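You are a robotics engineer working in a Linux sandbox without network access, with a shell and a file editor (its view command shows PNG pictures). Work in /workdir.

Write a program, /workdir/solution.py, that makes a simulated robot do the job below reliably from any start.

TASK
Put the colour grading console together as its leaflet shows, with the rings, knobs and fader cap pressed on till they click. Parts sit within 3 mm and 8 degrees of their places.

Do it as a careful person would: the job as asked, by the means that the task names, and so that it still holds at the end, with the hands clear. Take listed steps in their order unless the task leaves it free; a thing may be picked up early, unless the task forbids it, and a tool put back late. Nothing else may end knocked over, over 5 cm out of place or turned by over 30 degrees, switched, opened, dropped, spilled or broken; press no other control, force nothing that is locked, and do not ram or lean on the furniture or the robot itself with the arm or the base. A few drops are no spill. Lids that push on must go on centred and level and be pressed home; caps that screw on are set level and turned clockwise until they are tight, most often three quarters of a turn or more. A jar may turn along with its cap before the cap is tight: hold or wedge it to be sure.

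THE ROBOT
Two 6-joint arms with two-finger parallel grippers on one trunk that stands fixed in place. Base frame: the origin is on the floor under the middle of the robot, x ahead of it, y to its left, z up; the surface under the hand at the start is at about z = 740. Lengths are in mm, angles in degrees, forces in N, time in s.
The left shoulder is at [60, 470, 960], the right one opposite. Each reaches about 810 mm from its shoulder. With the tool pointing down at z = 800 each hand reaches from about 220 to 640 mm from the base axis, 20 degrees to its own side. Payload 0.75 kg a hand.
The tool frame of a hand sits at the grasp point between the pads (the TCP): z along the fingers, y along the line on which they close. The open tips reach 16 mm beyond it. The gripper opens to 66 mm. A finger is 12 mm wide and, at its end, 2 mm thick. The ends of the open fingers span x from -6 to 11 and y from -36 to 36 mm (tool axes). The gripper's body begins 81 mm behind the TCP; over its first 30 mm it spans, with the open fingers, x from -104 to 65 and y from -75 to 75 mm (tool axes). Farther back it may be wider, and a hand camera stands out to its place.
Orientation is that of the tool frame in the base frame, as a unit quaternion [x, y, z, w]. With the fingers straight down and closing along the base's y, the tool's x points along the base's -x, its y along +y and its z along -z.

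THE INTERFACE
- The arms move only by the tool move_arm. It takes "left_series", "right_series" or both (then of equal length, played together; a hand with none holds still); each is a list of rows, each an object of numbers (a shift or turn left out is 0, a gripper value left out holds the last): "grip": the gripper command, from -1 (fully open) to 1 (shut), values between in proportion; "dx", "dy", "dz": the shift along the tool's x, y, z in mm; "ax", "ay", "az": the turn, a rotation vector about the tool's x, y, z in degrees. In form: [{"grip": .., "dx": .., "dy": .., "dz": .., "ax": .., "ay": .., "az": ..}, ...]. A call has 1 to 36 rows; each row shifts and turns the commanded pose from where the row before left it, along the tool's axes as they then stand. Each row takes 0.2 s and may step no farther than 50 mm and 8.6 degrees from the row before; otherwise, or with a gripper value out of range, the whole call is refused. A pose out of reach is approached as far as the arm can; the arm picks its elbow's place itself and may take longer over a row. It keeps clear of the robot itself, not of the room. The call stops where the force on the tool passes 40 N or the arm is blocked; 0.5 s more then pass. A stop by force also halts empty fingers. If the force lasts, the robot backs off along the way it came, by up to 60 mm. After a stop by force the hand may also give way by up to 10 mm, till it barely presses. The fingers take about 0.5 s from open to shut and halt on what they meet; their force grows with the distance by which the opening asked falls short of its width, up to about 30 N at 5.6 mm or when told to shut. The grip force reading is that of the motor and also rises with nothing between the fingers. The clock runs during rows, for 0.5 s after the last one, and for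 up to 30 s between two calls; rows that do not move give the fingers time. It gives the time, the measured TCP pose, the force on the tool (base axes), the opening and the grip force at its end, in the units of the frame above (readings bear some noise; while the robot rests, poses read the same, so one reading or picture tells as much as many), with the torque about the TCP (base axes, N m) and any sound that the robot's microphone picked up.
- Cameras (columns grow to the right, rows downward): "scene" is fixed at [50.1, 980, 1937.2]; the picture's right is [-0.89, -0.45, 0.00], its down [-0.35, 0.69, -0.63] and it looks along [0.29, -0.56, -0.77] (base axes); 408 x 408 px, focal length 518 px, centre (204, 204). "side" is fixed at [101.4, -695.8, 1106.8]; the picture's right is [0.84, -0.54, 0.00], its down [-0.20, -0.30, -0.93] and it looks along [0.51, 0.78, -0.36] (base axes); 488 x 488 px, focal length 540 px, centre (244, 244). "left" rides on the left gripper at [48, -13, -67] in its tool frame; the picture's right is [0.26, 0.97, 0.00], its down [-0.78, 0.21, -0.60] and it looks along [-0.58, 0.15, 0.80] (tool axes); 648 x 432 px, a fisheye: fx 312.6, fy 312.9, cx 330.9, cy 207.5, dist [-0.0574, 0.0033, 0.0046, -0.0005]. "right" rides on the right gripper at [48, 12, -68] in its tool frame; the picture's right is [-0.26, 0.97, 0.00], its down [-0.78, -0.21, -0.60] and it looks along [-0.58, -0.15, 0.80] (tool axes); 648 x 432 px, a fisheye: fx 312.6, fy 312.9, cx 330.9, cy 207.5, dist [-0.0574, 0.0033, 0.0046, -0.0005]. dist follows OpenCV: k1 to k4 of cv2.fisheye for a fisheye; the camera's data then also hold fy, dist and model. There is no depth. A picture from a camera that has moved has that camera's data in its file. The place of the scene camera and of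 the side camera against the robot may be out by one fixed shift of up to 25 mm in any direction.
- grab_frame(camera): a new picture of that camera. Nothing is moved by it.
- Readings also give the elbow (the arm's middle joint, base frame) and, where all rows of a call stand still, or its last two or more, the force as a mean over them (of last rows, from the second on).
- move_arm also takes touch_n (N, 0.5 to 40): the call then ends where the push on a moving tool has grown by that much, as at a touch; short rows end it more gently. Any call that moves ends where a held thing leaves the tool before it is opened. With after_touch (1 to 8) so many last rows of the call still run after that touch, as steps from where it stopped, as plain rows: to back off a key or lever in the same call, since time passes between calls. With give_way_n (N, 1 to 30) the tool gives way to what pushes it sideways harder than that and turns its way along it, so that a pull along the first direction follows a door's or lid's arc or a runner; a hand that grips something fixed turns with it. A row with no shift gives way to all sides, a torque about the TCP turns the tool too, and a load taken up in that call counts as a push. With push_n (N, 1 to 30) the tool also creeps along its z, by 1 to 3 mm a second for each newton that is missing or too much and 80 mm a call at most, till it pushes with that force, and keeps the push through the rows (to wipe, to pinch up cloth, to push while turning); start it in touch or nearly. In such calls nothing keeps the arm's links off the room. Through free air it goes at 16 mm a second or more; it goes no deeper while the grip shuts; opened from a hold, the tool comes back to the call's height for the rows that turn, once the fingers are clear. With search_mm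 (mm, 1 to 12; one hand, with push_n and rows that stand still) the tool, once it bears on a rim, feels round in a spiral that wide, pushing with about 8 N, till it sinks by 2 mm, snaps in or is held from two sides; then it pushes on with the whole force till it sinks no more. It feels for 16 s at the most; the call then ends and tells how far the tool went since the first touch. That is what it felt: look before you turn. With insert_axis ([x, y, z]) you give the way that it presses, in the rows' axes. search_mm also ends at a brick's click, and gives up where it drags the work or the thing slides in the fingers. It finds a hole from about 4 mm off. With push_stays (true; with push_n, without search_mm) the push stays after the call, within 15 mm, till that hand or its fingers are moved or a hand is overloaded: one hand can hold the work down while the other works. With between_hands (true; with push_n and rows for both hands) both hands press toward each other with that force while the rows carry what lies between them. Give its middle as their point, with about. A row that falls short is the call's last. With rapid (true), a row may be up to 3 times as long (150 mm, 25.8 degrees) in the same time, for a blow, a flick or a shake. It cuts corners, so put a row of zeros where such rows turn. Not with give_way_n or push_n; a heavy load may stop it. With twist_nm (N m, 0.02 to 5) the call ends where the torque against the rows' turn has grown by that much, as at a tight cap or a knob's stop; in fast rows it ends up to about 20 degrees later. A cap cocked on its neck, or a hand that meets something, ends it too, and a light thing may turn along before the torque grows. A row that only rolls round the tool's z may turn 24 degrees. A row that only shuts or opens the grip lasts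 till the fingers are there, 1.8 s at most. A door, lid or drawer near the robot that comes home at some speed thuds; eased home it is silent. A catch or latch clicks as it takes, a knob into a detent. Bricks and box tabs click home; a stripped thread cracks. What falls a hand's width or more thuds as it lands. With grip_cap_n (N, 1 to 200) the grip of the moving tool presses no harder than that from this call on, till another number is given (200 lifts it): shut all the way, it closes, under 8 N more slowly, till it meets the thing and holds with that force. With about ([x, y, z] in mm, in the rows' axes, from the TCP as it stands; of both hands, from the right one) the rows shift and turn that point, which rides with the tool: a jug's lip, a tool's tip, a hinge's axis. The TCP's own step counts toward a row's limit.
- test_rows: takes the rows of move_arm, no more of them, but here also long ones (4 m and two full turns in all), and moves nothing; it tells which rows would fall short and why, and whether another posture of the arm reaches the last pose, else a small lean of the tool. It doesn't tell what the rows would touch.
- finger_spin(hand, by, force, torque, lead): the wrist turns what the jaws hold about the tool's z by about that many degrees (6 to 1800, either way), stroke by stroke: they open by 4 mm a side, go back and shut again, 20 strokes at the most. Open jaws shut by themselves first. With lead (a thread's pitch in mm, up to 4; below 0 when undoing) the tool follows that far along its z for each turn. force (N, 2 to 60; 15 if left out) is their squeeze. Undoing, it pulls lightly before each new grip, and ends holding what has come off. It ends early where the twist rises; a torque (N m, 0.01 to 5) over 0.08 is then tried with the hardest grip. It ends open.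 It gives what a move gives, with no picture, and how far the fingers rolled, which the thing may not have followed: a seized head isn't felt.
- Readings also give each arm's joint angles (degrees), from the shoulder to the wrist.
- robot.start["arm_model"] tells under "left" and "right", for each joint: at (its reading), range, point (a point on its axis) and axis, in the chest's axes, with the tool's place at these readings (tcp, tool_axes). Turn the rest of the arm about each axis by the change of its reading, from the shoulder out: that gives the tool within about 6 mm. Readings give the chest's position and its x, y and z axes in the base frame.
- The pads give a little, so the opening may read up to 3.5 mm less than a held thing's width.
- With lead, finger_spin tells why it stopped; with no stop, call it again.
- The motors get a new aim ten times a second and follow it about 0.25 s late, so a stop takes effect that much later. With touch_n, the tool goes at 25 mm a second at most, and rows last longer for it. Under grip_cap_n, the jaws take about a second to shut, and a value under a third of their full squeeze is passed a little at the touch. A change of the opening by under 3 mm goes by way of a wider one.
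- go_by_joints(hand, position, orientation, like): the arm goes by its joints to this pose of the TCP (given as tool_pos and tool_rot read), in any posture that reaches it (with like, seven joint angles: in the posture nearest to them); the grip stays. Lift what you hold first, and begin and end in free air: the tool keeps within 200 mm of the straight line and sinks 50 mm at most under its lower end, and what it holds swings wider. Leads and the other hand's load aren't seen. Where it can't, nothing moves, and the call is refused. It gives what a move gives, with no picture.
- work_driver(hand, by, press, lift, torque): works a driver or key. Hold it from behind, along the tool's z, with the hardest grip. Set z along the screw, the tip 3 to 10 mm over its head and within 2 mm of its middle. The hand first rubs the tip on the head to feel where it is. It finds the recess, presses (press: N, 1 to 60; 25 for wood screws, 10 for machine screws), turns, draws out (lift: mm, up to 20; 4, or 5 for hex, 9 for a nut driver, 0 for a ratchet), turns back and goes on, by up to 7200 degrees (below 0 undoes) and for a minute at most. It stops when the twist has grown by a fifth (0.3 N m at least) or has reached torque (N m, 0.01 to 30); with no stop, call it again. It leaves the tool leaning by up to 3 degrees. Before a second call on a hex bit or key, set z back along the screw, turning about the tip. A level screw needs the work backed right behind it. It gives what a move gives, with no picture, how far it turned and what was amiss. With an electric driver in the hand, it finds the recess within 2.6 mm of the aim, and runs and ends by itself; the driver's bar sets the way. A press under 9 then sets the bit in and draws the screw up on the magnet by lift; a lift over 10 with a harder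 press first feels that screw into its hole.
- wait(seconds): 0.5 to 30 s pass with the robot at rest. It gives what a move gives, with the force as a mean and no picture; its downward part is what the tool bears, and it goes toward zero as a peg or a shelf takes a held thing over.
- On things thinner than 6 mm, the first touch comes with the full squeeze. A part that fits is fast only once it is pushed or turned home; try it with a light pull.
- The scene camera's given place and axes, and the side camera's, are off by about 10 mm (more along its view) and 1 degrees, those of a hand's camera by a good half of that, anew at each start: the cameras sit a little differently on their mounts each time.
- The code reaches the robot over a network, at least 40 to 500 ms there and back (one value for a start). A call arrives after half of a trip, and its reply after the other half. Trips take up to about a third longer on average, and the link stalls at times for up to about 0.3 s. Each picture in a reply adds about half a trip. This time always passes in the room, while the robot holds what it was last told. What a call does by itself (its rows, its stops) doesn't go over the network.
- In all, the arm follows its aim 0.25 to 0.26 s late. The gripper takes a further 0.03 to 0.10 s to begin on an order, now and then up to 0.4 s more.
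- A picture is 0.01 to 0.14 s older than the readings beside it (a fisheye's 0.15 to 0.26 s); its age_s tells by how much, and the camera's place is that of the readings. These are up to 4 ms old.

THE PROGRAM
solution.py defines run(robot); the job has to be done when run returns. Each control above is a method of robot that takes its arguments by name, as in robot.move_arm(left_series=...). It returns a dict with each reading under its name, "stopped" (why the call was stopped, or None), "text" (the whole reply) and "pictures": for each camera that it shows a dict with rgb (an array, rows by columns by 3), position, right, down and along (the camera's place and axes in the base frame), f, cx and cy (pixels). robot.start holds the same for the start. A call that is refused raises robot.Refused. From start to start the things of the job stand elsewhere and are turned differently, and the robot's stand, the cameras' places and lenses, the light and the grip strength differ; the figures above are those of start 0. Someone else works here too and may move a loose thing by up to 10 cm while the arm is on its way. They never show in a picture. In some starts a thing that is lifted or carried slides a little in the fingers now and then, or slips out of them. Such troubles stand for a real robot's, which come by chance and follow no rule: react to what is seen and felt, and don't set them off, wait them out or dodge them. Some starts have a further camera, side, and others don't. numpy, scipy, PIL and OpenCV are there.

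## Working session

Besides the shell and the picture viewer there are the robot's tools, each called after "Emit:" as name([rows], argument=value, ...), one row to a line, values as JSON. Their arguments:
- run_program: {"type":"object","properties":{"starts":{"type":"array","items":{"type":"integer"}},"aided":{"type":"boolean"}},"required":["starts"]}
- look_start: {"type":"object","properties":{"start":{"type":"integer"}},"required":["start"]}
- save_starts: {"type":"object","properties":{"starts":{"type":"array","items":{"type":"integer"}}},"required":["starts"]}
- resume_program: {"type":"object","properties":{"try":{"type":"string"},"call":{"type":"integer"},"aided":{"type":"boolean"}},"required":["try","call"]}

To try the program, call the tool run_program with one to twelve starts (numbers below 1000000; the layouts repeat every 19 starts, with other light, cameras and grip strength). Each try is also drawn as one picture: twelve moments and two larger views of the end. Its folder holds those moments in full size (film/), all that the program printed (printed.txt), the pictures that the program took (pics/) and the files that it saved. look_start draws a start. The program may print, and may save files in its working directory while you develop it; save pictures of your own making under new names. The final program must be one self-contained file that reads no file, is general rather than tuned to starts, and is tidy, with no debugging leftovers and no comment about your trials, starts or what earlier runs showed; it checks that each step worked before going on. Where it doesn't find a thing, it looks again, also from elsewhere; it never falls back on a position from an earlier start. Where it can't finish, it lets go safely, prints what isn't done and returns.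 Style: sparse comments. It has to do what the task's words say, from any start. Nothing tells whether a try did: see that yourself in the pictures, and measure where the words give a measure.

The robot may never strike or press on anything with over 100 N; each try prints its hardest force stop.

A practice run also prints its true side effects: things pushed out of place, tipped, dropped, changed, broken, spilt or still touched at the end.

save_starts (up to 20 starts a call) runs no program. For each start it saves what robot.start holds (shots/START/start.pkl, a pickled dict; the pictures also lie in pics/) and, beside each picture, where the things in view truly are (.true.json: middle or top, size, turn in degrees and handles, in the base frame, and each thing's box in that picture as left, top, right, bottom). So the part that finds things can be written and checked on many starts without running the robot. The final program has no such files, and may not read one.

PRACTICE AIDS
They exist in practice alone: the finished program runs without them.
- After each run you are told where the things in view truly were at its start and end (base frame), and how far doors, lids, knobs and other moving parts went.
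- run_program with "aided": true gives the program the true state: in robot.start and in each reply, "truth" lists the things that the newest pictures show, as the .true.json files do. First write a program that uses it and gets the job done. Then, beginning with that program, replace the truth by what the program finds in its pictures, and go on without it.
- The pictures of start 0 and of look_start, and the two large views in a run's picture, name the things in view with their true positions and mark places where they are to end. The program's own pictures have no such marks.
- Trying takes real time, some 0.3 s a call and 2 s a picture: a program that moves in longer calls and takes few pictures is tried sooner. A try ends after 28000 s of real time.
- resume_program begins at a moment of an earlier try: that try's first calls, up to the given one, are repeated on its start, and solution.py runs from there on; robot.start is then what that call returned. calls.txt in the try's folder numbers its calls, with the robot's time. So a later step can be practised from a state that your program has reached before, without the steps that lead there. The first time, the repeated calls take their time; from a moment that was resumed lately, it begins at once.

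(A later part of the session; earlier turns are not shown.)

```bash
cd /workdir && cat c_cell.py c_plan.py
```

```text
# ---------------------------------------------------------------- what is where

class Part:
    def __init__(self, name, kind, seat):
        self.name, self.kind, self.seat = name, kind, seat
        self.pose = None     # where it was last seen loose
        self.sits = None     # the seat that it is in, if any
        self.shades = []     # a ring's shade in each close look
        self.doubted = None  # where the fingers didn't find it
        self.handled = False

    def home(self):
        return self.sits is self.seat


class Bench:
    """The arms' knowledge of the console and the parts."""
    MIDDLE = vec(490, -30, 0)

    def __init__(self, robot):
        self.cal = calibration_for(robot.start)
        self.arms = [Arm(robot, side, self.cal) for side in ("right", "left")]
        self.console = None
        self.phantoms = []   # kinds and poses that a close look didn't bear out
        self.parts = [Part(f"{place} trackball", BALL, SOCKETS[k]) for place, k in (("right", 2), ("middle", 1), ("left", 0))]
        self.parts += [Part(f"{shade} ring", RING, seat) for shade, seat in zip(("black", "grey", "white"), SOCKETS)]
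        self.parts += [Part(f"{colour} knob", KNOBS[colour], seat) for colour, seat in SHAFTS.items()]
        self.parts += [Part("fader cap", CAP, FADER)]

    def use(self, arm):
        for other in self.arms:
            if other is not arm:
                other.park()
        return arm

    def table(self):
        return self.cal.height - FACE_HEIGHT

    def on_console(self, point):
        return chain(self.console, (point, np.eye(3)))

    def over_console(self, point, margin=0.0):
        return bool((abs((point - self.console[0]) @ self.console[1])[:2] < vec(*CASE) + margin).all())

    def where(self, part):
        return part.pose if part.sits is None else self.on_console(part.sits + part.kind.seated * UP)

    def hides(self, points, eye):
        """Which points of the face the seated parts hide."""
        hidden = np.zeros(len(points), bool)
        for part in self.parts:
            if part.sits is not None:
                for z in np.linspace(0, part.kind.seated + part.kind.shape.height, 4):
                    ray = points + (eye - points) * z / eye[2]
                    hidden |= apart(ray, part.sits) < part.kind.shape.radius + 1.5
        return hidden

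    def fit_console(self, arm, picture):
        camera = arm.camera(picture)
        fit = seek_console(picture, camera, self.console, self.hides)
        place = chain(camera, inverse(fit.camera))
        if fit.sound() and place[1][2, 2] > 0.985 and abs(place[0][2] - self.cal.height) < 40:
            return fit

    def sight_console(self, arm, picture, near):
        """Sets the console's pose so that it is exact at a point of its face. Tells whether it was seen."""
        fit = self.fit_console(arm, picture)
        if fit:
            place = chain(arm.camera(picture), inverse(fit.camera))
            R = turn(yaw_of(place[1]) * UP)
            self.console = place[0] + (place[1] - R) @ near, R
        return bool(fit)

    def lookouts(self):
        """Places from which the hands' cameras cover the table."""
        for tilt, swing, z in ((33, 0, 960), (20, 45, 930)):
            for x, y in ((470, 190), (620, 190), (400, 20), (330, 250)):
                for arm in self.arms:
                    yield arm, arm.pulled_in(arm.pose((x, y * arm.sign - 60 * (arm.sign < 0), z), tilt, swing))

    def view_console(self, arm, x, y, z, tilt, swing):
        middle = self.console[0] if self.console else self.MIDDLE
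        arm.travel(arm.pulled_in(arm.pose((middle[0] + x, middle[1] + y * arm.sign, z), tilt, swing)), opening=66)
        return arm.look()

    def find_mount(self, arm):
        """Finds where a camera sits on its hand, from its fingers at several openings. Gives the pictures taken open."""
        pictures, nominal = [], self.cal.mounts[arm.side]
        for aside in (0, 40):
            for x, y, z, tilt, swing, opening in ((0, 60, 940, -10, 150, 45), (20, 0, 900, 0, 80, 22), (0, 0, 930, 25, 0, 33)):
                pictures.append(self.view_console(arm, x - aside, y + aside, z, tilt, swing))
                arm.grip(opening)
                pictures.append(arm.look())
            views = [(picture, picture.opening) for picture in pictures]
            share, mount, info = max((fit_fingers(views, nominal, shift) for shift in mount_guesses(views, nominal)),
                                     key=lambda fit: fit[0])
            if share > 0.6:
                self.cal.add_fingers(arm.side, mount, info)
                return pictures[::2]
        raise Stuck(f"the {arm.side} camera doesn't make out its fingers")

    def calibrate(self, arm):
        def learn(picture):
            pictures.append(arm.mask(picture))
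            fit = self.fit_console(arm, picture)
            if fit:
                self.cal.add_view(arm.side, picture.q, fit)
                self.console = self.cal.console()
            return bool(fit)

        pictures = []
        views = sum(learn(picture) for picture in self.find_mount(self.use(arm))[::-1])
        for x, y in ((-120, 120), (100, 150), (-150, -80), (100, -80)):
            if not views:
                views += learn(self.view_console(arm, x, y, 980, 30, 0))
        for k, spot in enumerate(((-20, 60, 870, 0, 30), (0, -30, 865, 35, 0), (-50, 20, 865, 15, -5),
                                  (-30, 0, 900, 30, 30), (-60, 60, 880, 10, 60), (0, 40, 950, 35, 0))):
            if k < 3 or views < 5:
                views += learn(self.view_console(arm, *spot))
        if views < 3:
            raise Stuck(f"the {arm.side} camera doesn't find the console")
        for picture in pictures:
            self.spot_missing(arm, arm.mask(picture))

    def loose(self, kind):
        return [part for part in self.parts if part.kind is kind and part.sits is None]

    def nearest_arm(self, point):
        return min(self.arms, key=lambda arm: apart(point, arm.linkage.shoulder))

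    def sightings(self, arm, picture, kind):
        """What looks like a part on the table, and on the console too if one may have fallen there."""
        def on_table(point):
            return not self.over_console(point) and apart(point, self.nearest_arm(point).linkage.shoulder) < 745

        def on_face(point):
            taken = [*SHAFTS.values(), *(part.sits for part in self.parts if part.sits is not None)]
            return self.over_console(point, 5) and all(apart(self.on_console(seat)[0], point) > 18 for seat in taken)

        camera, lift = arm.camera(picture), 22 * (kind is BALL)
        found = find_parts(picture, camera, kind, self.table() + lift, on_table)
        if any(part.handled and (part.pose is None or self.over_console(part.pose[0], 5)) for part in self.loose(kind)):
            found += find_parts(picture, camera, kind, self.console[0][2] + lift, on_face)
        return sorted(found, key=lambda seen: seen.misfit)

    def spot(self, arm, picture, kind, wanted=None):
        """Matches what a picture shows with the loose parts of a kind. Tells whether the wanted one was seen."""
        parts, found, matched = self.loose(kind), self.sightings(arm, picture, kind), {}
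        pairs = [(distance(seen.pose, part.pose), seen, part) for seen in found for part in parts if part.pose]
        for away, seen, part in sorted(pairs, key=lambda pair: pair[0]):
            if away < (35 if seen.misfit < 1.3 else 15) and part not in matched and id(seen) not in map(id, matched.values()):
                matched[part] = seen
        for seen in found:
            takers = [part for part in sorted(parts, key=lambda part: part is not wanted)
                      if part not in matched and (part is wanted or part.pose is None)]
            known = [other.pose for other in matched.values()] + [pose for what, pose in self.phantoms if what is kind]
            if takers and seen.misfit < 1.3 and seen.visible > 0.75 and all(distance(seen.pose, pose) > 25 for pose in known):
                matched[takers[0]], takers[0].pose = seen, seen.pose
                for part in parts:
                    part.shades = part.shades if part.handled else []
        if wanted in matched:
            wanted.pose = matched[wanted].pose
            if kind is RING and not wanted.handled:
                wanted.shades.append(ring_shade(picture, arm.camera(picture), wanted.pose))
        return wanted in matched

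    def spot_missing(self, arm, picture):
        for kind in {part.kind for part in self.parts if self.where(part) is None}:
            self.spot(arm, picture, kind)

    def survey(self, arm, pose):
        self.use(arm).travel(pose, opening=66)
        picture = arm.look()
        self.sight_console(arm, picture, np.zeros(3))
        return picture

    def inspect(self, part):
        """Looks down on a loose part, and forgets its place if it isn't there."""
        pose = part.pose
        arm = self.nearest_arm(pose[0])
        for away, swing in ((200, 0), (270, 50)):
            picture = self.survey(arm, arm.overlook(pose[0], away, swing))
            self.spot_missing(arm, picture)
            if self.spot(arm, picture, part.kind, part):
                return
        self.phantoms.append((part.kind, pose))
        part.pose = None

    def search(self, part):
        """Looks over the table till a part is found."""
        for _ in range(2):
            for arm, pose in sorted(self.lookouts(), key=lambda spot: (spot[0].side == "left") == (part.kind is RING)):
                self.spot_missing(arm, self.survey(arm, pose))
                if part.pose:
                    return
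            self.phantoms = []
        raise Stuck(f"the {part.name} is nowhere to be seen")

    def sort_rings(self):
        """Finds all the loose rings, and tells them apart by ranking their shades."""
        rings = self.loose(RING)
        for _ in range(20):
            unsure = [ring for ring in rings if not (ring.pose and ring.shades)]
            if not unsure:
                ranked = sorted(((ring.pose, ring.shades) for ring in rings), key=lambda seen: np.median(seen[1]))
                for ring, seen in zip(rings, ranked):
                    ring.pose, ring.shades = seen
                return
            ring = max(unsure, key=lambda ring: ring.pose is not None)
            (self.inspect if ring.pose else self.search)(ring)
        raise Stuck("the rings can't be told apart")

# ---------------------------------------------------------------- choosing how to hold a part

Hold = namedtuple("Hold", "cost tilt heading width")
Route = namedtuple("Route", "cost arm pick place")


def opening_for(width):
    return min(width + 18, 66)


def grasp_pose(kind, pose, hold):
    """The tool's pose that holds an upright part."""
    R = tool_frame(hold.heading, -hold.tilt)
    beyond = (7 - 3 * np.sin(np.radians(hold.tilt))) / np.cos(np.radians(hold.tilt))
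    return pose[0] + kind.pinch * UP + R @ (vec(0, 0, beyond) - PAD), R


def hand_points(opening):
    """Points on the fingers' outsides and on the gripper's body."""
    finger = [(8, 3, 17), (-2, 3, 16), (10, 8, 4), (-7, 4, 2), (13, 13, -9), (-13, 5, -14), (18, 25, -35), (-24, 7, -45),
              (36, 32, -52)]
    body = [(x, y, z) for x, z, half in ((-104, -106, 30), (-116, -128, 30), (-38, -88, 75), (62, -60, 25))
            for y in np.linspace(-half, half, 5)]
    return np.vstack([on_finger(finger, side, opening) for side in (-1, 1)]), np.array(body)


class Planner:
    TILTS = range(8, 51, 3)

    def __init__(self, bench, part):
        self.bench, self.part, self.kind = bench, part, part.kind
        self.goal = bench.on_console(part.seat + part.kind.seated * UP)
        things = [(bench.where(other), other.kind.shape) for other in bench.parts if other is not part]
        self.posts = np.array([(*pose[0][:2], shape.radius, pose[0][2] + shape.height) for pose, shape in things if pose] + [
            (*bench.on_console(seat)[0][:2], 5, bench.console[0][2] + POST_HEIGHT) for seat in (*SHAFTS.values(), FADER)
            if seat is not part.seat])

    def room(self, tool, opening, floor):
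        """The least gap between the hand and the things around it."""
        fingers, body = (tool[0] + points @ tool[1].T for points in hand_points(opening))
        points, console = np.vstack([fingers, body]), self.bench.console
        beside = np.linalg.norm(points[:, None, :2] - self.posts[:, :2], axis=2) - self.posts[:, 2]
        gaps = [np.maximum(beside, points[:, 2:] - self.posts[:, 3]).min(), body[:, 2].min() - floor]
        if floor < console[0][2] - 10:
            local = (points - console[0]) @ console[1]
            gaps.append(np.maximum((abs(local[:, :2]) - CASE).max(1), local[:, 2]).min())
        return min(gaps)

    def hold(self, arm, pose, tilt, width):
        """The best heading for holding the part at a pose with this tilt, or None."""
        bearing = arm.linkage.bearing(pose[0])
        if self.kind is CAP:
            rolls = wrap(yaw_of(pose[1]) + 90 * (width > 20) + vec(0, 180) - bearing)
        else:
            rolls = np.outer((1, -1), (166, 158, 150, 135, 120, 100, 75, 45, 15)).ravel()
        floor = self.bench.console[0][2] if self.bench.over_console(pose[0]) else self.bench.table()
        holds = []
        for roll in rolls:
            skew, roll = max(abs(roll) - 166, 0), np.clip(roll, -166, 166)   # the closing jaws square a cap up
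            hold = Hold(0, tilt, bearing + roll, width)
            tool = grasp_pose(self.kind, pose, hold)
            stretch = arm.linkage.stretch(tool)
            if stretch < 592:
                room = self.room(tool, opening_for(width), floor)
                cost = 0.03 * abs(166 * arm.sign - roll) + skew + 0.6 * max(stretch - 572, 0) + 3 * max(10 - room, 0)
                if room > 1:
                    holds.append(hold._replace(cost=cost))
        for hold in sorted(holds):
            q = arm.linkage.joints(grasp_pose(self.kind, pose, hold))
            if ((q > arm.linkage.range[:, 0] + 4) & (q < arm.linkage.range[:, 1] - 4)).all():
                return hold

    def direct(self, arm, start, goal):
        """The best way for one arm to take the part from start to goal."""
        best = Route(np.inf, arm, None, None)
        for tilt in self.TILTS:
            steep = 0.4 * tilt + max(tilt - (40 if self.kind is BALL else 28), 0)
            for width in (16, 34) if self.kind is CAP else (self.kind.width,):
                pick = steep < best.cost and self.hold(arm, start, tilt, width)
                place = pick and self.hold(arm, goal, tilt, width)
                if place:
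                    cost = steep + pick.cost + place.cost + 6 * (width != self.kind.width)
                    best = min(best, Route(cost, arm, pick, place), key=lambda route: route.cost)
        return best

    def stopovers(self):
        """Seats or poses at which one hand can leave the part for the other."""
        bench = self.bench
        if self.kind is BALL:
            return [(seat, bench.on_console(seat + BALL.seated * UP)) for seat in SOCKETS
                    if seat is not self.part.seat and all(other.sits is not seat for other in bench.parts)]
        spots = [vec(x, y, bench.table()) for x in (340, 300, 260) for y in (0, 50, -50)]
        spots = [spot for spot in spots if not bench.over_console(spot, 70)
                 and (np.linalg.norm(self.posts[:, :2] - spot[:2], axis=1) - self.posts[:, 2]).min() > 55]
        return [(None, flat_pose(*spot, yaw)) for spot in spots[:2] for yaw in range(0, 180, 30 if self.kind is CAP else 180)]

    def next_leg(self):
        """The route to take now, with the seat or else the pose where it ends; None if there is no way."""
        bench, part = self.bench, self.part
        start, goal = bench.where(part), self.goal
        legs = [(route.cost, route, part.seat, goal) for route in (self.direct(arm, start, goal) for arm in bench.arms)]
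        if min(leg[0] for leg in legs) > 22:
            for seat, stop in self.stopovers():
                if distance(stop, start) > 40:
                    first, second = (min((self.direct(arm, a, b) for arm in bench.arms), key=lambda route: route.cost)
                                     for a, b in ((start, stop), (stop, goal)))
                    legs.append((first.cost + second.cost + 6, first, seat, stop))
        cost, *leg = min(legs, key=lambda leg: leg[0])
        return leg if cost < np.inf else None

    def reaches_seat(self):
        return any(self.direct(arm, self.goal, self.goal).pick for arm in self.bench.arms)
```

```bash
cd /workdir && cat c_geom.py c_arm.py c_kin.py
```

```text
"""Assembles the colour grading console: balls, rings, trim knobs, fader cap.

Both hand cameras and arms are first calibrated on the console's printed face.
Lengths are in mm, angles in degrees, poses are (position, rotation matrix).
"""
import re
from collections import namedtuple

import cv2
import numpy as np
from scipy.spatial.transform import Rotation

UP = np.array([0.0, 0.0, 1.0])
TABLE = 740.0


def vec(*v):
    return np.array(v, float)


def unit(v):
    return v / np.maximum(np.linalg.norm(v, axis=-1, keepdims=True), 1e-9)


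def turn(degrees):
    return cv2.Rodrigues(np.radians(np.asarray(degrees, float)))[0]


def turn_of(R):
    return np.degrees(Rotation.from_matrix(R).as_rotvec())


def square(R):
    u, _, v = np.linalg.svd(R)
    return u @ v


def wrap(a):
    return (a + 180.0) % 360.0 - 180.0


def chain(a, b):
    return a[0] + a[1] @ b[0], a[1] @ b[1]


def inverse(a):
    return -a[1].T @ a[0], a[1].T


def nudge(a, x):
    return a[0] + x[:3], turn(x[3:]) @ a[1]


def gap(a, b):
    return np.r_[b[0] - a[0], turn_of(b[1] @ a[1].T)]


def apart(p, q):
    """How far points are from one another, seen from above."""
    return np.linalg.norm((p - q)[..., :2], axis=-1)


def distance(a, b):
    return apart(a[0], b[0])


def flat_pose(x, y, z, yaw):
    return vec(x, y, z), turn([0, 0, yaw])


def yaw_of(R):
    return np.degrees(np.arctan2(R[1, 0], R[0, 0]))


def circle(n):
    a = np.arange(n) * 2 * np.pi / n
    return np.stack([np.cos(a), np.sin(a), np.zeros(n)], 1)


def span(a, b, n):
    t = (np.arange(n)[:, None] + 0.5) / n
    return np.asarray(a, float) * (1 - t) + np.asarray(b, float) * t


def tool_frame(heading, lean):
    """Fingers down, leaning towards `heading`; the camera is on the side away from it."""
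    return turn([0, 0, heading]) @ turn([0, -lean, 0]) @ np.diag([-1.0, 1.0, -1.0])


# ---------------------------------------------------------------- moving an arm

REACH = 598.0     # from shoulder to wrist
CRUISE = 865.0
PAD = vec(3, 0, 17)     # between the fingertips, in the tool's frame


class Trouble(Exception):
    """A step didn't work out."""


class Stuck(Exception):
    """There is no way to go on."""


class Arm:
    """One arm, steered by its joints' aims. Poses are those of the calibrated tool."""
    SLACK = vec(0.1, 1.1, 0.35, 0.2, 0.2, 0.2)   # how far friction holds each joint behind its aim
    DROOP = vec(0, 1.3, 0, 0, 0.2, 0)            # and how far its weight takes it beyond
    FINE = vec(0.06, 0.2, 0.3, 0.3, 0.25, 0.4)
    SPRING = 250e3                               # of the shoulder, in N mm per radian

    def __init__(self, robot, side, cal):
        self.robot, self.side, self.cal, self.linkage = robot, side, cal, cal.linkages[side]
        self.sign = 1 if side == "left" else -1
        self.part, self.held, self.width, self.clicked, self.parked = None, None, 0.0, False, False
        self.note(robot.start)
        self.way, self.droop = np.zeros(6), self.DROOP
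        self.anchor(self.q)

    def note(self, reply):
        side = self.side
        read = vec(*reply[side + "_tool_pos"]), Rotation.from_quat(reply[side + "_tool_rot"]).as_matrix()
        q = np.array(reply[side + "_joint angles"], float)[self.linkage.used]
        J = self.linkage.jacobian(q)
        self.q = q + np.linalg.solve(J.T @ J + np.eye(6), J.T @ gap(self.linkage.pose(q), read))
        self.opening, self.stopped = reply[side + "_opening"], reply.get("stopped")
        self.listen(reply)

    def listen(self, reply):
        """A part snaps as it clicks home, and pops if it comes off again."""
        for sound in re.findall(r"snap|click|pop", " ".join(re.findall(r"heard:.*", reply["text"]))):
            self.clicked = sound != "pop"

    def tool(self):
        return self.cal.tool(self.side, self.q)

    def joints_for(self, pose, near=None):
        q = self.linkage.joints(pose, near)
        return q - self.cal.error(self.side, q)

    def rows(self, aims, pace):
        """Rows through these aims. The robot rounds shifts to 0.1 mm, so each row makes up for the last."""
        rows, q = [], self.aim
        for aim in aims:
            rates = [self.linkage.jacobian(q + (aim - q) * t) @ (aim - q) for t in np.linspace(0, 1, 5)]
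            n = int(max(max(np.linalg.norm(r[:3]) / pace, np.linalg.norm(r[3:]) / 7.5) for r in rates)) + 1
            for i in range(n):
                shift, R = chain(inverse(self.command), self.linkage.pose(q + (aim - q) * (i + 1) / n))
                step = np.r_[shift.round(1), turn_of(R).round(2)]
                self.command = chain(self.command, (step[:3], turn(step[3:])))
                rows.append(dict(zip(("dx", "dy", "dz", "ax", "ay", "az"), step.tolist())))
            q = aim
        return rows

    def send(self, rows, **options):
        for i in range(0, len(rows), 36):
            self.note(self.robot.move_arm(**{self.side + "_series": rows[i:i + 36]}, **options))
            if self.stopped:
                self.aim, self.command = self.q, self.linkage.pose(self.q)
                break

    def play(self, aims, pace=40, opening=None):
        rows = self.rows(aims, pace)
        if opening is not None:
            rows[0]["grip"] = grip_for(opening)
        self.aim, self.parked = aims[-1], False
        self.send(rows)
        if self.stopped:
            why = self.stopped
            self.relax()
            raise Trouble(why)

    def anchor(self, aim):
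        """Sets the aim outright, since a stop leaves it unknown."""
        pose = self.linkage.pose(aim)
        like = np.zeros(7)
        like[self.linkage.used] = aim
        try:
            self.note(self.robot.go_by_joints(hand=self.side, position=pose[0].tolist(), like=like.tolist(),
                                              orientation=Rotation.from_matrix(pose[1]).as_quat().tolist()))
            self.aim = self.q if self.stopped else aim
        except self.robot.Refused:
            self.aim = self.q
        self.command = self.linkage.pose(self.aim)

    def relax(self):
        self.anchor(self.q - self.droop)

    def go(self, goals, pace=40, opening=None):
        """Through these joint angles, allowing for each joint's slack."""
        aims, q, way = [], self.q, self.way
        for goal in goals:
            way = np.where(abs(goal - q) > self.FINE, np.sign(goal - q), way)
            aims.append(goal - self.droop + way * self.SLACK)
            q = goal
        self.play(aims, pace, opening)
        self.way = way
        if abs(self.q - q).max() > 4:
            self.anchor(self.aim)
        else:
            droop = 0.5 * self.droop + 0.5 * (self.q - self.aim + way * self.SLACK)
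            self.droop = self.DROOP + np.clip(droop - self.DROOP, -1.0, 1.0)

    def line(self, pose, pace=15):
        start, goals = self.tool(), [self.q]
        n = int(np.linalg.norm(pose[0] - start[0]) / 15) + 1
        for i in range(n):
            goals.append(self.joints_for(self.pulled_in(nudge(start, gap(start, pose) * (i + 1) / n), REACH), goals[-1]))
        self.go(goals[1:], pace)

    def rise(self, by):
        point, R = self.tool()
        self.line((point + by * UP, R))

    def shift(self, by):
        point, R = self.linkage.pose(self.aim)
        self.play([self.linkage.joints(self.pulled_in((point + by, R), REACH + 3), self.aim)], 6)

    def sink(self, point, stages):
        """Down to these heights over a point, making up for what each stage missed."""
        for k, height in enumerate(list(stages) + [stages[-1]] * 2):
            miss = point + height * UP - self.tool()[0]
            if k >= len(stages) and miss[2] > -1.2:
                break
            self.shift(vec(*miss[:2], min(miss[2], 0)))

    def press(self, newtons):
        """Bears down with the shoulder alone, so that the wrist keeps its set, and eases off again."""
        aim = self.aim.copy()
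        lever = apart(self.tool()[0], self.linkage.shoulder)
        aim[1] = self.q[1] - self.droop[1] + self.SLACK[1] + np.degrees(newtons * lever / self.SPRING)
        self.play([aim], 5)
        self.relax()

    def seek(self, newtons, width):
        """Feels for the hole and pushes home."""
        self.send([{}] * 2, push_n=newtons, search_mm=width, insert_axis=(-UP @ self.tool()[1]).tolist())

    def grip(self, opening):
        for _ in range(2):
            self.send([{"grip": grip_for(opening)}])
            if not self.stopped:
                break
            self.relax()

    def lost(self):
        """Whether the fingers have closed or been parted since they took hold."""
        return abs(self.opening - self.width) > 4

    def look(self):
        self.note(self.robot.wait(seconds=0.5))
        reply = self.robot.grab_frame(camera=self.side)
        self.listen(reply)
        picture = Picture(reply["pictures"][self.side])
        picture.q, picture.opening = self.q, self.opening
        return self.mask(picture)

    def mask(self, picture):
        picture.fingers = picture.lens & finger_mask(picture, self.mount(), picture.opening, 4)
        picture.free = picture.lens & ~picture.fingers
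        return picture

    def mount(self):
        return self.cal.mount(self.side)

    def camera(self, picture):
        return chain(self.cal.tool(self.side, picture.q), self.mount())

    def pose(self, point, tilt, swing=0.0):
        """The tool leaning outwards by `tilt` with its camera on the far side, then swung about the vertical."""
        return vec(*point), tool_frame(self.linkage.bearing(point) + (166.0 - swing) * self.sign, -tilt)

    def overlook(self, point, away, swing=0.0):
        """A pose from which the camera sees a point clear of the fingers."""
        eye, axes = self.mount()
        for tilt in range(20, 55, 5):
            R = self.pose(point, tilt, swing)[1]
            pose = point - R @ (eye + away * axes @ unit(vec(0, -0.3, 1))), R
            if self.linkage.stretch(pose) < 585:
                break
        return self.pulled_in(pose)

    def pulled_in(self, pose, stretch=585.0):
        point, R = pose
        while self.linkage.stretch((point, R)) > stretch:
            point = point + unit(self.linkage.shoulder + self.linkage.hand * R[:, 2] - point)
        return point, R

    def travel(self, pose, opening=None):
        """By the joints, rising first and sinking last."""
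        now = self.tool()
        ends = [self.pulled_in((vec(*p[:2], max(p[2], CRUISE)), R), REACH - 3) for p, R in (now, pose)]
        first, last = self.joints_for(ends[0], self.q), self.joints_for(ends[1])
        goals = [first] if now[0][2] < CRUISE - 10 else []
        for t in (0.25, 0.5, 0.75):
            q = first + (last - first) * t
            point, R = self.cal.tool(self.side, q)
            if point[2] < CRUISE - 12:
                goals.append(self.joints_for(self.pulled_in((vec(*point[:2], CRUISE), R), REACH - 3), q))
        goals.append(last)
        if pose[0][2] < CRUISE:
            goals.append(self.joints_for(self.pulled_in(pose, REACH), last))
        self.go(goals, opening=opening)

    def park(self):
        if not self.parked:
            self.travel(self.pose(self.linkage.shoulder + vec(330, 20 * self.sign, 0), 10))
            self.parked = True


def grip_for(opening):
    return float(np.clip(1 - opening / 33.0, -1, 1))


def calibration_for(start):
    chest, linkages, mounts = vec(*start["chest position"]), {}, {}
    for side in ("left", "right"):
        linkages[side] = Linkage(start["arm_model"][side], chest)
        tool = vec(*start[side + "_tool_pos"]), Rotation.from_quat(start[side + "_tool_rot"]).as_matrix()
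        mounts[side] = chain(inverse(tool), Picture(start["pictures"][side]).read_pose)
    return Calibration(linkages, mounts)


# ---------------------------------------------------------------- kinematics

class Linkage:
    """The six joints of an arm as its motors read them."""

    def __init__(self, model, chest):
        self.used = [i for i, axis in enumerate(model["axis"]) if np.any(axis)]
        self.at = np.array(model["at"], float)[self.used]
        self.range = np.array(model["range"], float)[self.used]
        self.points = np.array(model["point"], float)[self.used] + chest
        self.axes = unit(np.array(model["axis"], float)[self.used])
        self.tool = vec(*model["tcp"]) + chest, square(np.array(model["tool_axes"], float).T)
        self.shoulder = self.points[1]
        self.hand = np.linalg.norm(self.tool[0] - self.points[4])

    def solve(self, q):
        pose, points, axes = (np.zeros(3), np.eye(3)), [], []
        for point, axis, angle in zip(self.points, self.axes, q - self.at):
            points.append(pose[0] + pose[1] @ point)
            axes.append(pose[1] @ axis)
            R = turn(axis * angle)
            pose = chain(pose, (point - R @ point, R))
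        return chain(pose, self.tool), np.array(points), np.array(axes)

    def pose(self, q):
        return self.solve(q)[0]

    def jacobian(self, q):
        pose, points, axes = self.solve(q)
        return np.vstack([np.radians(np.cross(axes, pose[0] - points)).T, axes.T])

    def weight_torques(self, q):
        pose, points, axes = self.solve(q)
        masses = ((0.4 * points[1] + 0.6 * points[2], 8.0, 1), ((points[2] + points[4]) / 2, 7.0, 2),
                  (points[4] + 80 * pose[1][:, 2], 8.0, 5))
        return sum(np.cross(axes, middle - points)[:, 2] * -w * (np.arange(6) <= last) for middle, w, last in masses) / 1000

    def bearing(self, p):
        return np.degrees(np.arctan2(p[1] - self.shoulder[1], p[0] - self.shoulder[0]))

    def stretch(self, pose):
        return np.linalg.norm(pose[0] - self.hand * pose[1][:, 2] - self.shoulder)

    def joints(self, pose, q=None):
        """Joint angles for a pose with the elbow up; near q if that is given."""
        if q is None:
            q = vec(0, 35, 75, 0, 55, 0)
            q[0] = self.at[0] + self.axes[0, 2] * (self.bearing(pose[0]) - self.bearing(self.points[4]))
            now, _, axes = self.solve(q)
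            q[5] = axes[5, 2] * wrap(yaw_of(pose[1][:, 1:]) - yaw_of(now[1][:, 1:]))
        for _ in range(40):
            step = np.linalg.solve(self.jacobian(q), gap(self.pose(q), pose))
            q = q + step / max(1, abs(step).max() / 12)
            q[2] = max(q[2], 14.0)
            if abs(step).max() < 1e-4:
                break
        return wrap(q)
```

```bash
cd /workdir && ./v.sh 019_start208 130 190 | cut -c1-220; cat v.sh; cat sm.py; cat e10.py; cat t_mc.py
```

```text
 132 #23 con [-0.4 -0.1 -0.2 0.0 ] hits 171 0.82 part off 
 132 #23 seated right trackball True
 132 leg right cost 12 tilt 29 w 40 head -121 -134 [531.5 7.4 782.3] -> [521.1 -182.3 782.3] 0.2s
 142 #24 con [-0.1 -0.0 -0.3 -0.0 ] hits 198 0.88 part off 
 142 #24 reloc 0.1
 151 #25 bottom [0.4 0.2 0.0 0.0 -0.0 0.0 ] mis 0.19 vis 0.97 tool [6.9 -0.3 6.9]
right trackball: it isn't gripped squarely
 157 leg right cost 12 tilt 29 w 40 head -121 -134 [531.4 7.4 781.9] -> [521.0 -182.3 781.9] 0.1s
 160 #26 con [0.2 0.1 0.1 -0.1] hits 205 0.88 part off 
 160 #26 reloc 0.2
 167 #27 bottom [0.3 0.3 0.0 0.0 0.0 0.0 ] mis 0.11 vis 1.00 tool [5.6 1.2 9.2]
 172 #28 held [-0.1 0.1 0.4 0.0 0.0 -0.0 ] share 0.56 op 38.4
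 176 #29 held [-0.3 0.1 0.2 0.0 0.0 -0.0 ] share 0.70 op 38.4
 176 #29 con [0.2 -0.2 0.6 0.1] hits 206 0.88 part off [1.3 0.8 55.9]
 182 #30 held [0.0 -0.2 0.2 0.0 0.0 -0.0 ] share 0.64 op 38.4
 182 #30 con [0.1 -0.1 -0.2 -0.0 ] hits 137 0.76 part off [-0.1 -0.6 15.5]
 182 seat error [-0.1 -0.6 4.5] False
 189 #31 con [-0.2 0.3 -0.0 -0.0 ] hits 208 0.85 part off 
 189 #31 seated right trackball True
 189 == install middle trackball call 132
 189 leg right cost 19 tilt 41 w 40 head -109 -111 [448.9 121.3 761.5] -> [526.3 -87.3 782.3] 0.2s
#!/bin/bash
# v.sh RUNDIR from to : compact log
sed -E 's/\[ +/[/g; s/ +/ /g; s/stopped in row [0-9]+ \((left|right) hand\)/STOP/; s/; the commanded pose is now the measured one//; s/the (left|right) tool went since the first touch/went/; s/it sank and bears again, or is held from two sides/sank/; s/\. /\.0 /g; s/\.\]/.0]/g' runs/$1/out.txt | awk -v a=${2:-0} -v b=${3:-99999} '{t=$1+0; if ($1 ~ /^[0-9]+$/) T=t; if (T>=a && T<=b) print}' | cut -c1-${4:-190}
import glob,re,sys,numpy as np
for f in sorted(glob.glob('runs/%s*/out.txt'%sys.argv[1])):
    out=[];T=0
    for l in open(f):
        m=re.match(r' *(\d+) ',l)
        if m: T=int(m.group(1))
        h=re.search(r'held \[(.*?)\]',l)
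        if h:
            v=np.array(h.group(1).split(),float)
            if np.linalg.norm(v[:3])>1.8 or np.linalg.norm(v[3:])>2: out.append('%d slide %s'%(T,v.round().astype(int).tolist()))
        elif not m and not l.startswith(' '): out.append('%d %s'%(T,l.strip()[:70]))
        elif re.search(r'press (14|22|30)|heard: (pop|thud)|left the|leaves|== search|== draw|DROP|reloc None|force on|passe|blocked',l): out.append('%d %s'%(T,re.search(r'press (14|22|30)|heard: \w+|left the|leaves|search \w+ \w+|draw|DROP.*|reloc None|force on|passe|blocked',l).group(0)))
    print(f[5:-8],'; '.join(out)[:900])
# drops in the real flow; forced draw of the console
import random
RNG=random.Random();DROPPED=set()
@hook(Arm,'travel')
def _(old,self,pose,opening=None):
    p=self.part
    if p and p.name not in DROPPED and 'recover' not in STACK and len(DROPPED)<4 and RNG.random()<(.12 if p.kind is BALL else .4):
        DROPPED.add(p.name);now=self.tool();t=RNG.random()
        a=self.joints_for(self.pulled_in((vec(*now[0][:2],CRUISE),now[1]),REACH-3),self.q);b=self.joints_for(self.pulled_in((vec(*pose[0][:2],CRUISE),pose[1]),REACH-3))
        self.go([a,a+(b-a)*t]);self.send([{'grip':-1}]);self.grip(0)
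        say('DROP',p.name,self.tool()[0]);raise Trouble('dropped')
    old(self,pose,opening)
@hook(Assembler,'install')
def _(old,self,part):
    if part.name=='red knob' and not self.drawn: self.draw_nearer(RNG.choice([*SHAFTS.values(),FADER]))
    old(self,part)
from t_l import *
import sys
lay={0: (488, -100, -84), 1: (481, -88, -100), 2: (537, -79, -92), 3: (547, -92, -80), 4: (505, -86, -78), 5: (504, -76, -88), 6: (518, -43, -74), 7: (532, -95, -104), 8: (514, -91, -94), 9: (497, -95, -100), 10: (504, -103, -96), 11: (477, -95, -79), 12: (488, -106, -94), 13: (537, -87, -77), 14: (540, -93, -101), 15: (502, -99, -87), 16: (514, -94, -86), 17: (503, -95, -86), 18: (553, -90, -93)}
L=runlog('015_start126');B=bench(L);rng=np.random.default_rng(0)
def feas(c):
    B.console=flat_pose(c[0],c[1],772,c[2]);bad=[]
    for p in B.parts: p.sits=p.pose=None
    for p in B.parts:
        Pl=Planner(B,p);g=B.on_console(p.seat+p.kind.seated*UP)
        ok=any(Pl.hold(a,g,t,w) for t in Pl.TILTS for a in B.arms for w in ((16,34) if p.kind is CAP else (p.kind.width,)))
        if not ok: bad.append(p.name[:7])
        p.sits=p.seat
    return bad
print([(s,feas(c)) for s,c in lay.items() if feas(c)])
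n=0
for k in range(80):
    c=vec(*lay[k%19]);a=rng.uniform(0,6.28);r=rng.uniform(50,100);c+=(r*np.cos(a),r*np.sin(a),rng.uniform(-15,15))
    b=feas(c)
    if b: n+=1;print(c.round(),b)
print(n)
```

```bash
cd /workdir && ls runs/019_start208 | head; grep -n "" runs/019_start208/calls.txt | sed -n 100,125p | cut -c1-260; grep -h "gripped squarely" runs/*/out.txt | sort | uniq -c; grep -l "gripped squarely" runs/*/out.txt
```

```text
calls.txt
film
film.png
log.pkl
out.txt
pics
printed.txt
solution.py
100:100 151.2 s grab_frame
101:101 153.0 s move_arm
102:102 154.6 s move_arm
103:103 156.8 s move_arm
104:104 158.2 s move_arm
105:105 159.5 s wait
106:106 159.7 s grab_frame
107:107 161.1 s move_arm
108:108 162.4 s move_arm
109:109 163.5 s move_arm
110:110 164.5 s move_arm
111:111 165.4 s move_arm
112:112 166.6 s wait
113:113 166.9 s grab_frame
114:114 168.8 s move_arm
115:115 170.7 s move_arm
116:116 171.9 s wait
117:117 172.2 s grab_frame
118:118 175.1 s move_arm
119:119 176.3 s wait
120:120 176.6 s grab_frame
121:121 177.8 s move_arm
122:122 179.0 s move_arm
123:123 179.9 s move_arm
124:124 180.9 s move_arm
125:125 182.1 s wait
      1 left trackball: it isn't gripped squarely
      3 red knob: it isn't gripped squarely
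      3 right trackball: it isn't gripped squarely
runs/014_start104/out.txt
runs/019_start204/out.txt
runs/019_start208/out.txt
```

```bash
cd /workdir && grep -n -B6 -A6 "gripped squarely" runs/019_start204/out.txt | cut -c1-170 | head -40; grep -h "bottom" runs/016*/out.txt | head -400 | awk '{print $0}' | sed -E 's/.*tool //' | tr -d '[]' | awk '{print $1,$2,$3}' | python -c "
import sys,numpy as np
a=np.loadtxt(sys.stdin);print(a.mean(0),a.std(0),a.min(0),a.max(0))"
```

```text
13-  152 #23 con [ 0.4  0.1 -0.   0. ] hits 178 0.78 part off 
14-  152 #23 seated right trackball True
15-  152 leg right cost 12 tilt 29 w 40 head -121 -132 [533.1   6.4 780. ] -> [ 495.3 -179.8  780. ]  0.1s
16-  164 #24 con [-0.7 -0.1  0.8 -0. ] hits 153 0.73 part off 
17-  164 #24 reloc 0.7
18-  173 #25 bottom [ 0.2 -1.1  0.1 -0.  -0.   0. ] mis 0.10 vis 1.00 tool [6.2 1.8 6.4]
19:right trackball: it isn't gripped squarely
20-  180 leg right cost 12 tilt 29 w 40 head -121 -132 [532.4   6.3 780.8] -> [ 494.5 -179.8  780.8]  0.1s
21-  183 #26 con [-0.1  0.  -0.2 -0. ] hits 164 0.76 part off 
22-  183 #26 reloc 0.1
23-  192 #27 bottom [ 0.   0.   0.9 -0.  -0.   0. ] mis 0.14 vis 1.00 tool [ 4.4 -0.4  9.4]
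24-  197 #28 held [-0.2  0.1  0.1 -0.   0.   0. ] share 0.51 op 38.6
25-  203 DROP right trackball [532.7 -37.2 865.9]
[ 3.55398773 -0.05398773  9.56257669] [1.46753185 0.77919617 1.00606052] [ 0.3 -2.   5.2] [ 8.9  1.7 11.3]
```

```bash
cd /workdir && cat t_l.py t_core.py tools.py | cut -c1-220; cat c_part.py
```

```text
from t_core import *
import glob
def entries(pat):
    for d in sorted(glob.glob('runs/'+pat)):
        try: L=pickle.load(open(d+'/log.pkl','rb'))
        except FileNotFoundError: continue
        for i,e in enumerate(L['log']): yield d[5:].replace('_start','/'),i,e
def true_things(e):
    c=[t for t in e['truth'] or [] if 'case' in t['name']]
    return {t['name']:t for t in e['truth'] or []}
def bench(L,i=-1):
    e=L['log'][i];B=Assembler.__new__(Assembler);B.cal=logcal(L);B.console=e.get('console1',e['console']);B.phantoms=[]
    B.arms=[]
    for s in('right','left'):
        a=Arm.__new__(Arm);a.side,a.cal,a.linkage,a.sign,a.part=s,B.cal,B.cal.linkages[s],1 if s=='left' else -1,None;B.arms.append(a)
    B.parts=[Part(f"{place} trackball", BALL, SOCKETS[k]) for place, k in (("right", 2), ("middle", 1), ("left", 0))]+[Part(f"{shade} ring", RING, seat) for shade, seat in zip(("black", "grey", "white"), SOCKETS)]+[Part(
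    for p in B.parts:
        p.pose=e['poses'][p.name]
        if p.name in e['sits']: p.sits=[s for s in(*SOCKETS,*SHAFTS.values(),FADER) if (s==e['sits'][p.name]).all()][0]
    return B
exec(''.join(open('/workdir/'+f).read() for f in open('/workdir/parts.txt').read().split()))
from tools import runlog,load,sheet,logsheet
import pickle,time
np.set_printoptions(suppress=True,linewidth=170,precision=2,legacy='1.25')
def pic(e):
    f,c,d=e['intr'];p=Picture(dict(rgb=e['rgb'],f=f[0],fy=f[1],cx=c[0],cy=c[1],dist=d,position=[0,0,0],right=[1,0,0],down=[0,1,0],along=[0,0,1]))
    p.side,p.q,p.opening=e['side'],e['q'],e['opening'];p.fingers=p.lens&finger_mask(p,e['mount'],e['opening'],4);p.free=p.lens&~p.fingers;return p
def logcal(L):
    C=Calibration({h:Linkage(L['model'][h],vec(0,0,960)) for h in('left','right')},None);k=C.linkages;C.__dict__.update(L['cal']);C.linkages=k;return C
def draw(P,cam,shape,pose,size=260,pad=25):
    c=chain(inverse(pose),cam);u=P.pixels(shape.edges(c[0])[0],c);m=(u.min(0)+u.max(0))/2;r=np.ptp(u,axis=0).max()/2+pad;s=size/2/r
    im=cv2.warpAffine(P.rgb.astype(np.uint8),np.array([[s,0,size/2-s*m[0]],[0,s,size/2-s*m[1]]]),(size,size),flags=cv2.INTER_CUBIC)
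    for a,k in zip((u-m)*s+size/2,P.shows(u)): cv2.circle(im,tuple(a.round().astype(int).tolist()),1,(255,0,255) if k else (0,255,255),-1)
    return im
import pickle, json, numpy as np, cv2
from PIL import Image
def load(s): return pickle.load(open(f'/workdir/shots/{s}/start.pkl','rb'))
def truth(s):
    import glob
    out={}
    for f in glob.glob(f'/workdir/shots/{s}/pics/*.true.json'):
        for t in json.load(open(f))['things']:
            out[(t['name'],tuple(t['centre']))]=t
    return list(out.values())
def sheet(ims, cols, path, scale=1):
    h=max(i.shape[0] for i in ims); w=max(i.shape[1] for i in ims)
    rows=(len(ims)+cols-1)//cols
    S=np.zeros((rows*h,cols*w,3),np.uint8)
    for k,i in enumerate(ims):
        S[k//cols*h:k//cols*h+i.shape[0],k%cols*w:k%cols*w+i.shape[1]]=i
    if scale!=1: S=cv2.resize(S,None,fx=scale,fy=scale,interpolation=cv2.INTER_CUBIC if scale>1 else cv2.INTER_AREA)
    Image.fromarray(S).save(path)
from scipy.spatial.transform import Rotation as Rot
from scipy.optimize import least_squares
np.set_printoptions(suppress=True,linewidth=170,precision=2)
K=(312.6,312.9,330.9,207.5); D=np.array([-0.0574,0.0033,0.0046,-0.0005])
def proj(P):
    r=np.hypot(P[...,0],P[...,1])+1e-12; t=np.arctan2(r,P[...,2]); t2=t*t
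    s=t*(1+t2*(D[0]+t2*(D[1]+t2*(D[2]+t2*D[3]))))/r
    return np.stack([K[0]*s*P[...,0]+K[2],K[1]*s*P[...,1]+K[3]],-1)
def ray(uv):
    uv=np.asarray(uv,float);x=(uv[...,0]-K[2])/K[0];y=(uv[...,1]-K[3])/K[1];d=np.hypot(x,y)+1e-12;t=d.copy()
    for _ in range(12):
        t2=t*t;t=d/(1+t2*(D[0]+t2*(D[1]+t2*(D[2]+t2*D[3]))))
    return np.stack([np.sin(t)*x/d,np.sin(t)*y/d,np.cos(t)],-1)
def campose(c):
    R=np.stack([c['right'],c['down'],c['along']],1);u,_,v=np.linalg.svd(R);return np.array(c['position'],float),u@v
def runlog(n): 
    import glob
    return pickle.load(open(glob.glob('/workdir/runs/%s*/log.pkl'%n)[0],'rb'))
def conframe(t):
    t=[x for x in t if 'console' in x['name']][0]
    return np.array([t['centre'][0],t['centre'][1],740.]),Rot.from_euler('z',t['yaw'],degrees=True).as_matrix()
def ortho(rgb,p,R,z,x0=-165,x1=165,y0=-100,y1=100,s=3):
    X,Y=np.meshgrid(np.arange(x0,x1,1/s),np.arange(y1,y0,-1/s))
    uv=proj((np.stack([X,Y,np.full_like(X,z)],-1)-p)@R).astype(np.float32)
    return cv2.remap(rgb,uv[...,0],uv[...,1],cv2.INTER_CUBIC)
def logsheet(run,idx,cols=3,scale=.7,crop=None,gamma=.7,path='tmp/a.png'):
    L=runlog(run)['log'];ims=[]
    for i in idx:
        im=(255*(L[i]['rgb']/255)**gamma).astype(np.uint8)
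        if crop: im=im[crop[0]:crop[1],crop[2]:crop[3]].copy()
        cv2.putText(im,'%d %s'%(i,L[i]['tag']),(5,14),0,.45,(255,0,255),1);ims.append(im)
    sheet(ims,cols,path,scale)
# ---------------------------------------------------------------- the loose parts
# A part's frame has its origin in the middle of its underside; a ball's is at its centre.

class Shape:
    """A convex body given by its corners, with perhaps a round hole in its top."""

    def __init__(self, corners, hole=0.0, unseen=(5,)):
        self.corners, self.hole = corners, hole
        self.locks = 50.0 * np.isin(np.arange(6), unseen)   # turns that don't show are not fitted
        self.height = corners[:, 2].max()
        self.radius = np.linalg.norm(corners[:, :2], axis=1).max()
        self.middle = UP * (corners[:, 2].min() + self.height) / 2
        self.size = np.linalg.norm(corners - self.middle, axis=1).max()

    def nudged(self, pose, x):
        R = turn(x[3:])
        return chain(pose, (self.middle + x[:3] - R @ self.middle, R))

    def silhouette(self, eye):
        rays, view = self.corners - eye, unit(self.middle - eye)
        across = np.linalg.svd(view[None])[2][1:]
        flat = rays @ across.T / (rays @ view)[:, None]
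        return self.corners[cv2.convexHull(flat.astype(np.float32), returnPoints=False)[:, 0]]

    def edges(self, eye, n=72):
        """Points on the outline, their tangents and outward directions."""
        a = self.silhouette(eye)
        along = np.roll(a, -1, 0) - a
        ends = np.cumsum(np.linalg.norm(np.cross(along, unit(self.middle - eye)), axis=1))
        t = np.interp((np.arange(n) + 0.5) / n * ends[-1], np.r_[0, ends], np.arange(len(a) + 1))
        k = t.astype(int)
        points = a[k] + (t - k)[:, None] * along[k]
        found = [(points, unit(along[k]), unit(points - self.middle))]
        if self.hole:
            found.append((self.height * UP + self.hole * circle(n), np.cross(UP, circle(n)), -circle(n)))
        return [np.vstack(column) for column in zip(*found)]


class Sphere(Shape):
    def __init__(self, radius):
        super().__init__(radius * np.vstack([np.eye(3), -np.eye(3)]), unseen=(3, 4, 5))

    def silhouette(self, eye):
        sine = self.radius / np.linalg.norm(eye)
        return self.radius * (sine * unit(eye) + np.sqrt(1 - sine ** 2) * circle(72)[:, :2] @ np.linalg.svd(eye[None])[2][1:])


def round_shape(radius, height, chamfer, hole=0.0):
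    return Shape(np.vstack([r * circle(72) + z * UP for r, z in
                            ((radius, 0), (radius, height - chamfer), (radius - chamfer, height))]), hole)


def box_shape(x, y, height, chamfer):
    return Shape(np.array([(sx * (x - a), sy * (y - b), z) for sx in (-1, 1) for sy in (-1, 1) for a, b, z in
                           ((0, chamfer, 0), (chamfer, 0, 0), (0, chamfer, height - chamfer),
                            (chamfer, 0, height - chamfer), (chamfer, chamfer, height))], float), unseen=())


def fit_shape(picture, camera, shape, pose, stiffness, reaches, swell=30.0):
    """Fits a part's pose to its edges. Gives the pose, the share of its visible edges found, and the share visible.

    Blur shifts all of an outline in or out; `swell` is the stiffness against that.
    """
    x, stiffness = np.zeros(8), np.r_[stiffness + shape.locks, swell, swell]
    near = max(1.0, 0.45 * picture.focal[0] / np.linalg.norm(pose[0] - camera[0]))

    def seen_from(v):
        return chain(inverse(shape.nudged(pose, v[:6])), camera)

    def misses(v):
        return (((picture.pixels(points, seen_from(v)) - edge) * normals).sum(1) + v[6:][outline])[good]

    for reach in reaches:
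        now = seen_from(x)
        points, along, outward = shape.edges(now[0])
        outline = np.arange(len(points)) // 72
        at, normals = picture.normals(points, along, outward, now)
        seen = picture.shows(at)
        edge, good = find_edges(picture.rgb, at + x[6:][outline, None] * normals, normals, reach)
        good &= seen
        if good.sum() < 12:
            return pose, 0.0, seen.mean()
        x, miss, _ = robust_fit(misses, x, stiffness, max(0.4, reach / 5), np.zeros(8))
    return chain(camera, inverse(seen_from(x))), (abs(miss) < near).sum() / seen.sum(), seen.mean()
```

```bash
cd /workdir && grep -h "== search" runs/016*/out.txt runs/015*/out.txt runs/014*/out.txt | awk '{print $4,$5}' | sort | uniq -c; for d in runs/016*; do grep -c "== search" $d/out.txt; done | tr '\n' ' '; echo; (time python t_mc.py) 2>&1 | cut -c1-160 | tail -40
```

```text
      1 fader cap
      1 green knob
      1 right trackball
      1 white ring
0 0 0 0 0 0 0 0 0 0 0 1 
[]
[ 630. -128.  -95.] ['red kno', 'green k']
[ 591.  -36. -100.] ['green k', 'blue kn']
[ 581. -105.  -95.] ['red kno']
[593. -48. -77.] ['blue kn']
[ 601. -118.  -96.] ['red kno']
[596.  -8. -65.] ['fader c']
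[587. -73. -83.] ['green k']
[ 638.  -75. -108.] ['red kno', 'green k', 'blue kn']
[ 565.  -51. -113.] ['red kno', 'green k']
[ 580. -109.  -92.] ['red kno']
[ 556. -102. -107.] ['red kno']
[ 593. -113.  -90.] ['red kno']
[ 608. -141.  -98.] ['red kno']
[ 630. -104.  -85.] ['red kno', 'green k', 'blue kn']
[ 576. -106. -105.] ['red kno']
[ 603.  -36. -101.] ['red kno', 'green k', 'blue kn']
16

real	0m12.055s
user	0m10.892s
sys	0m0.278s
```

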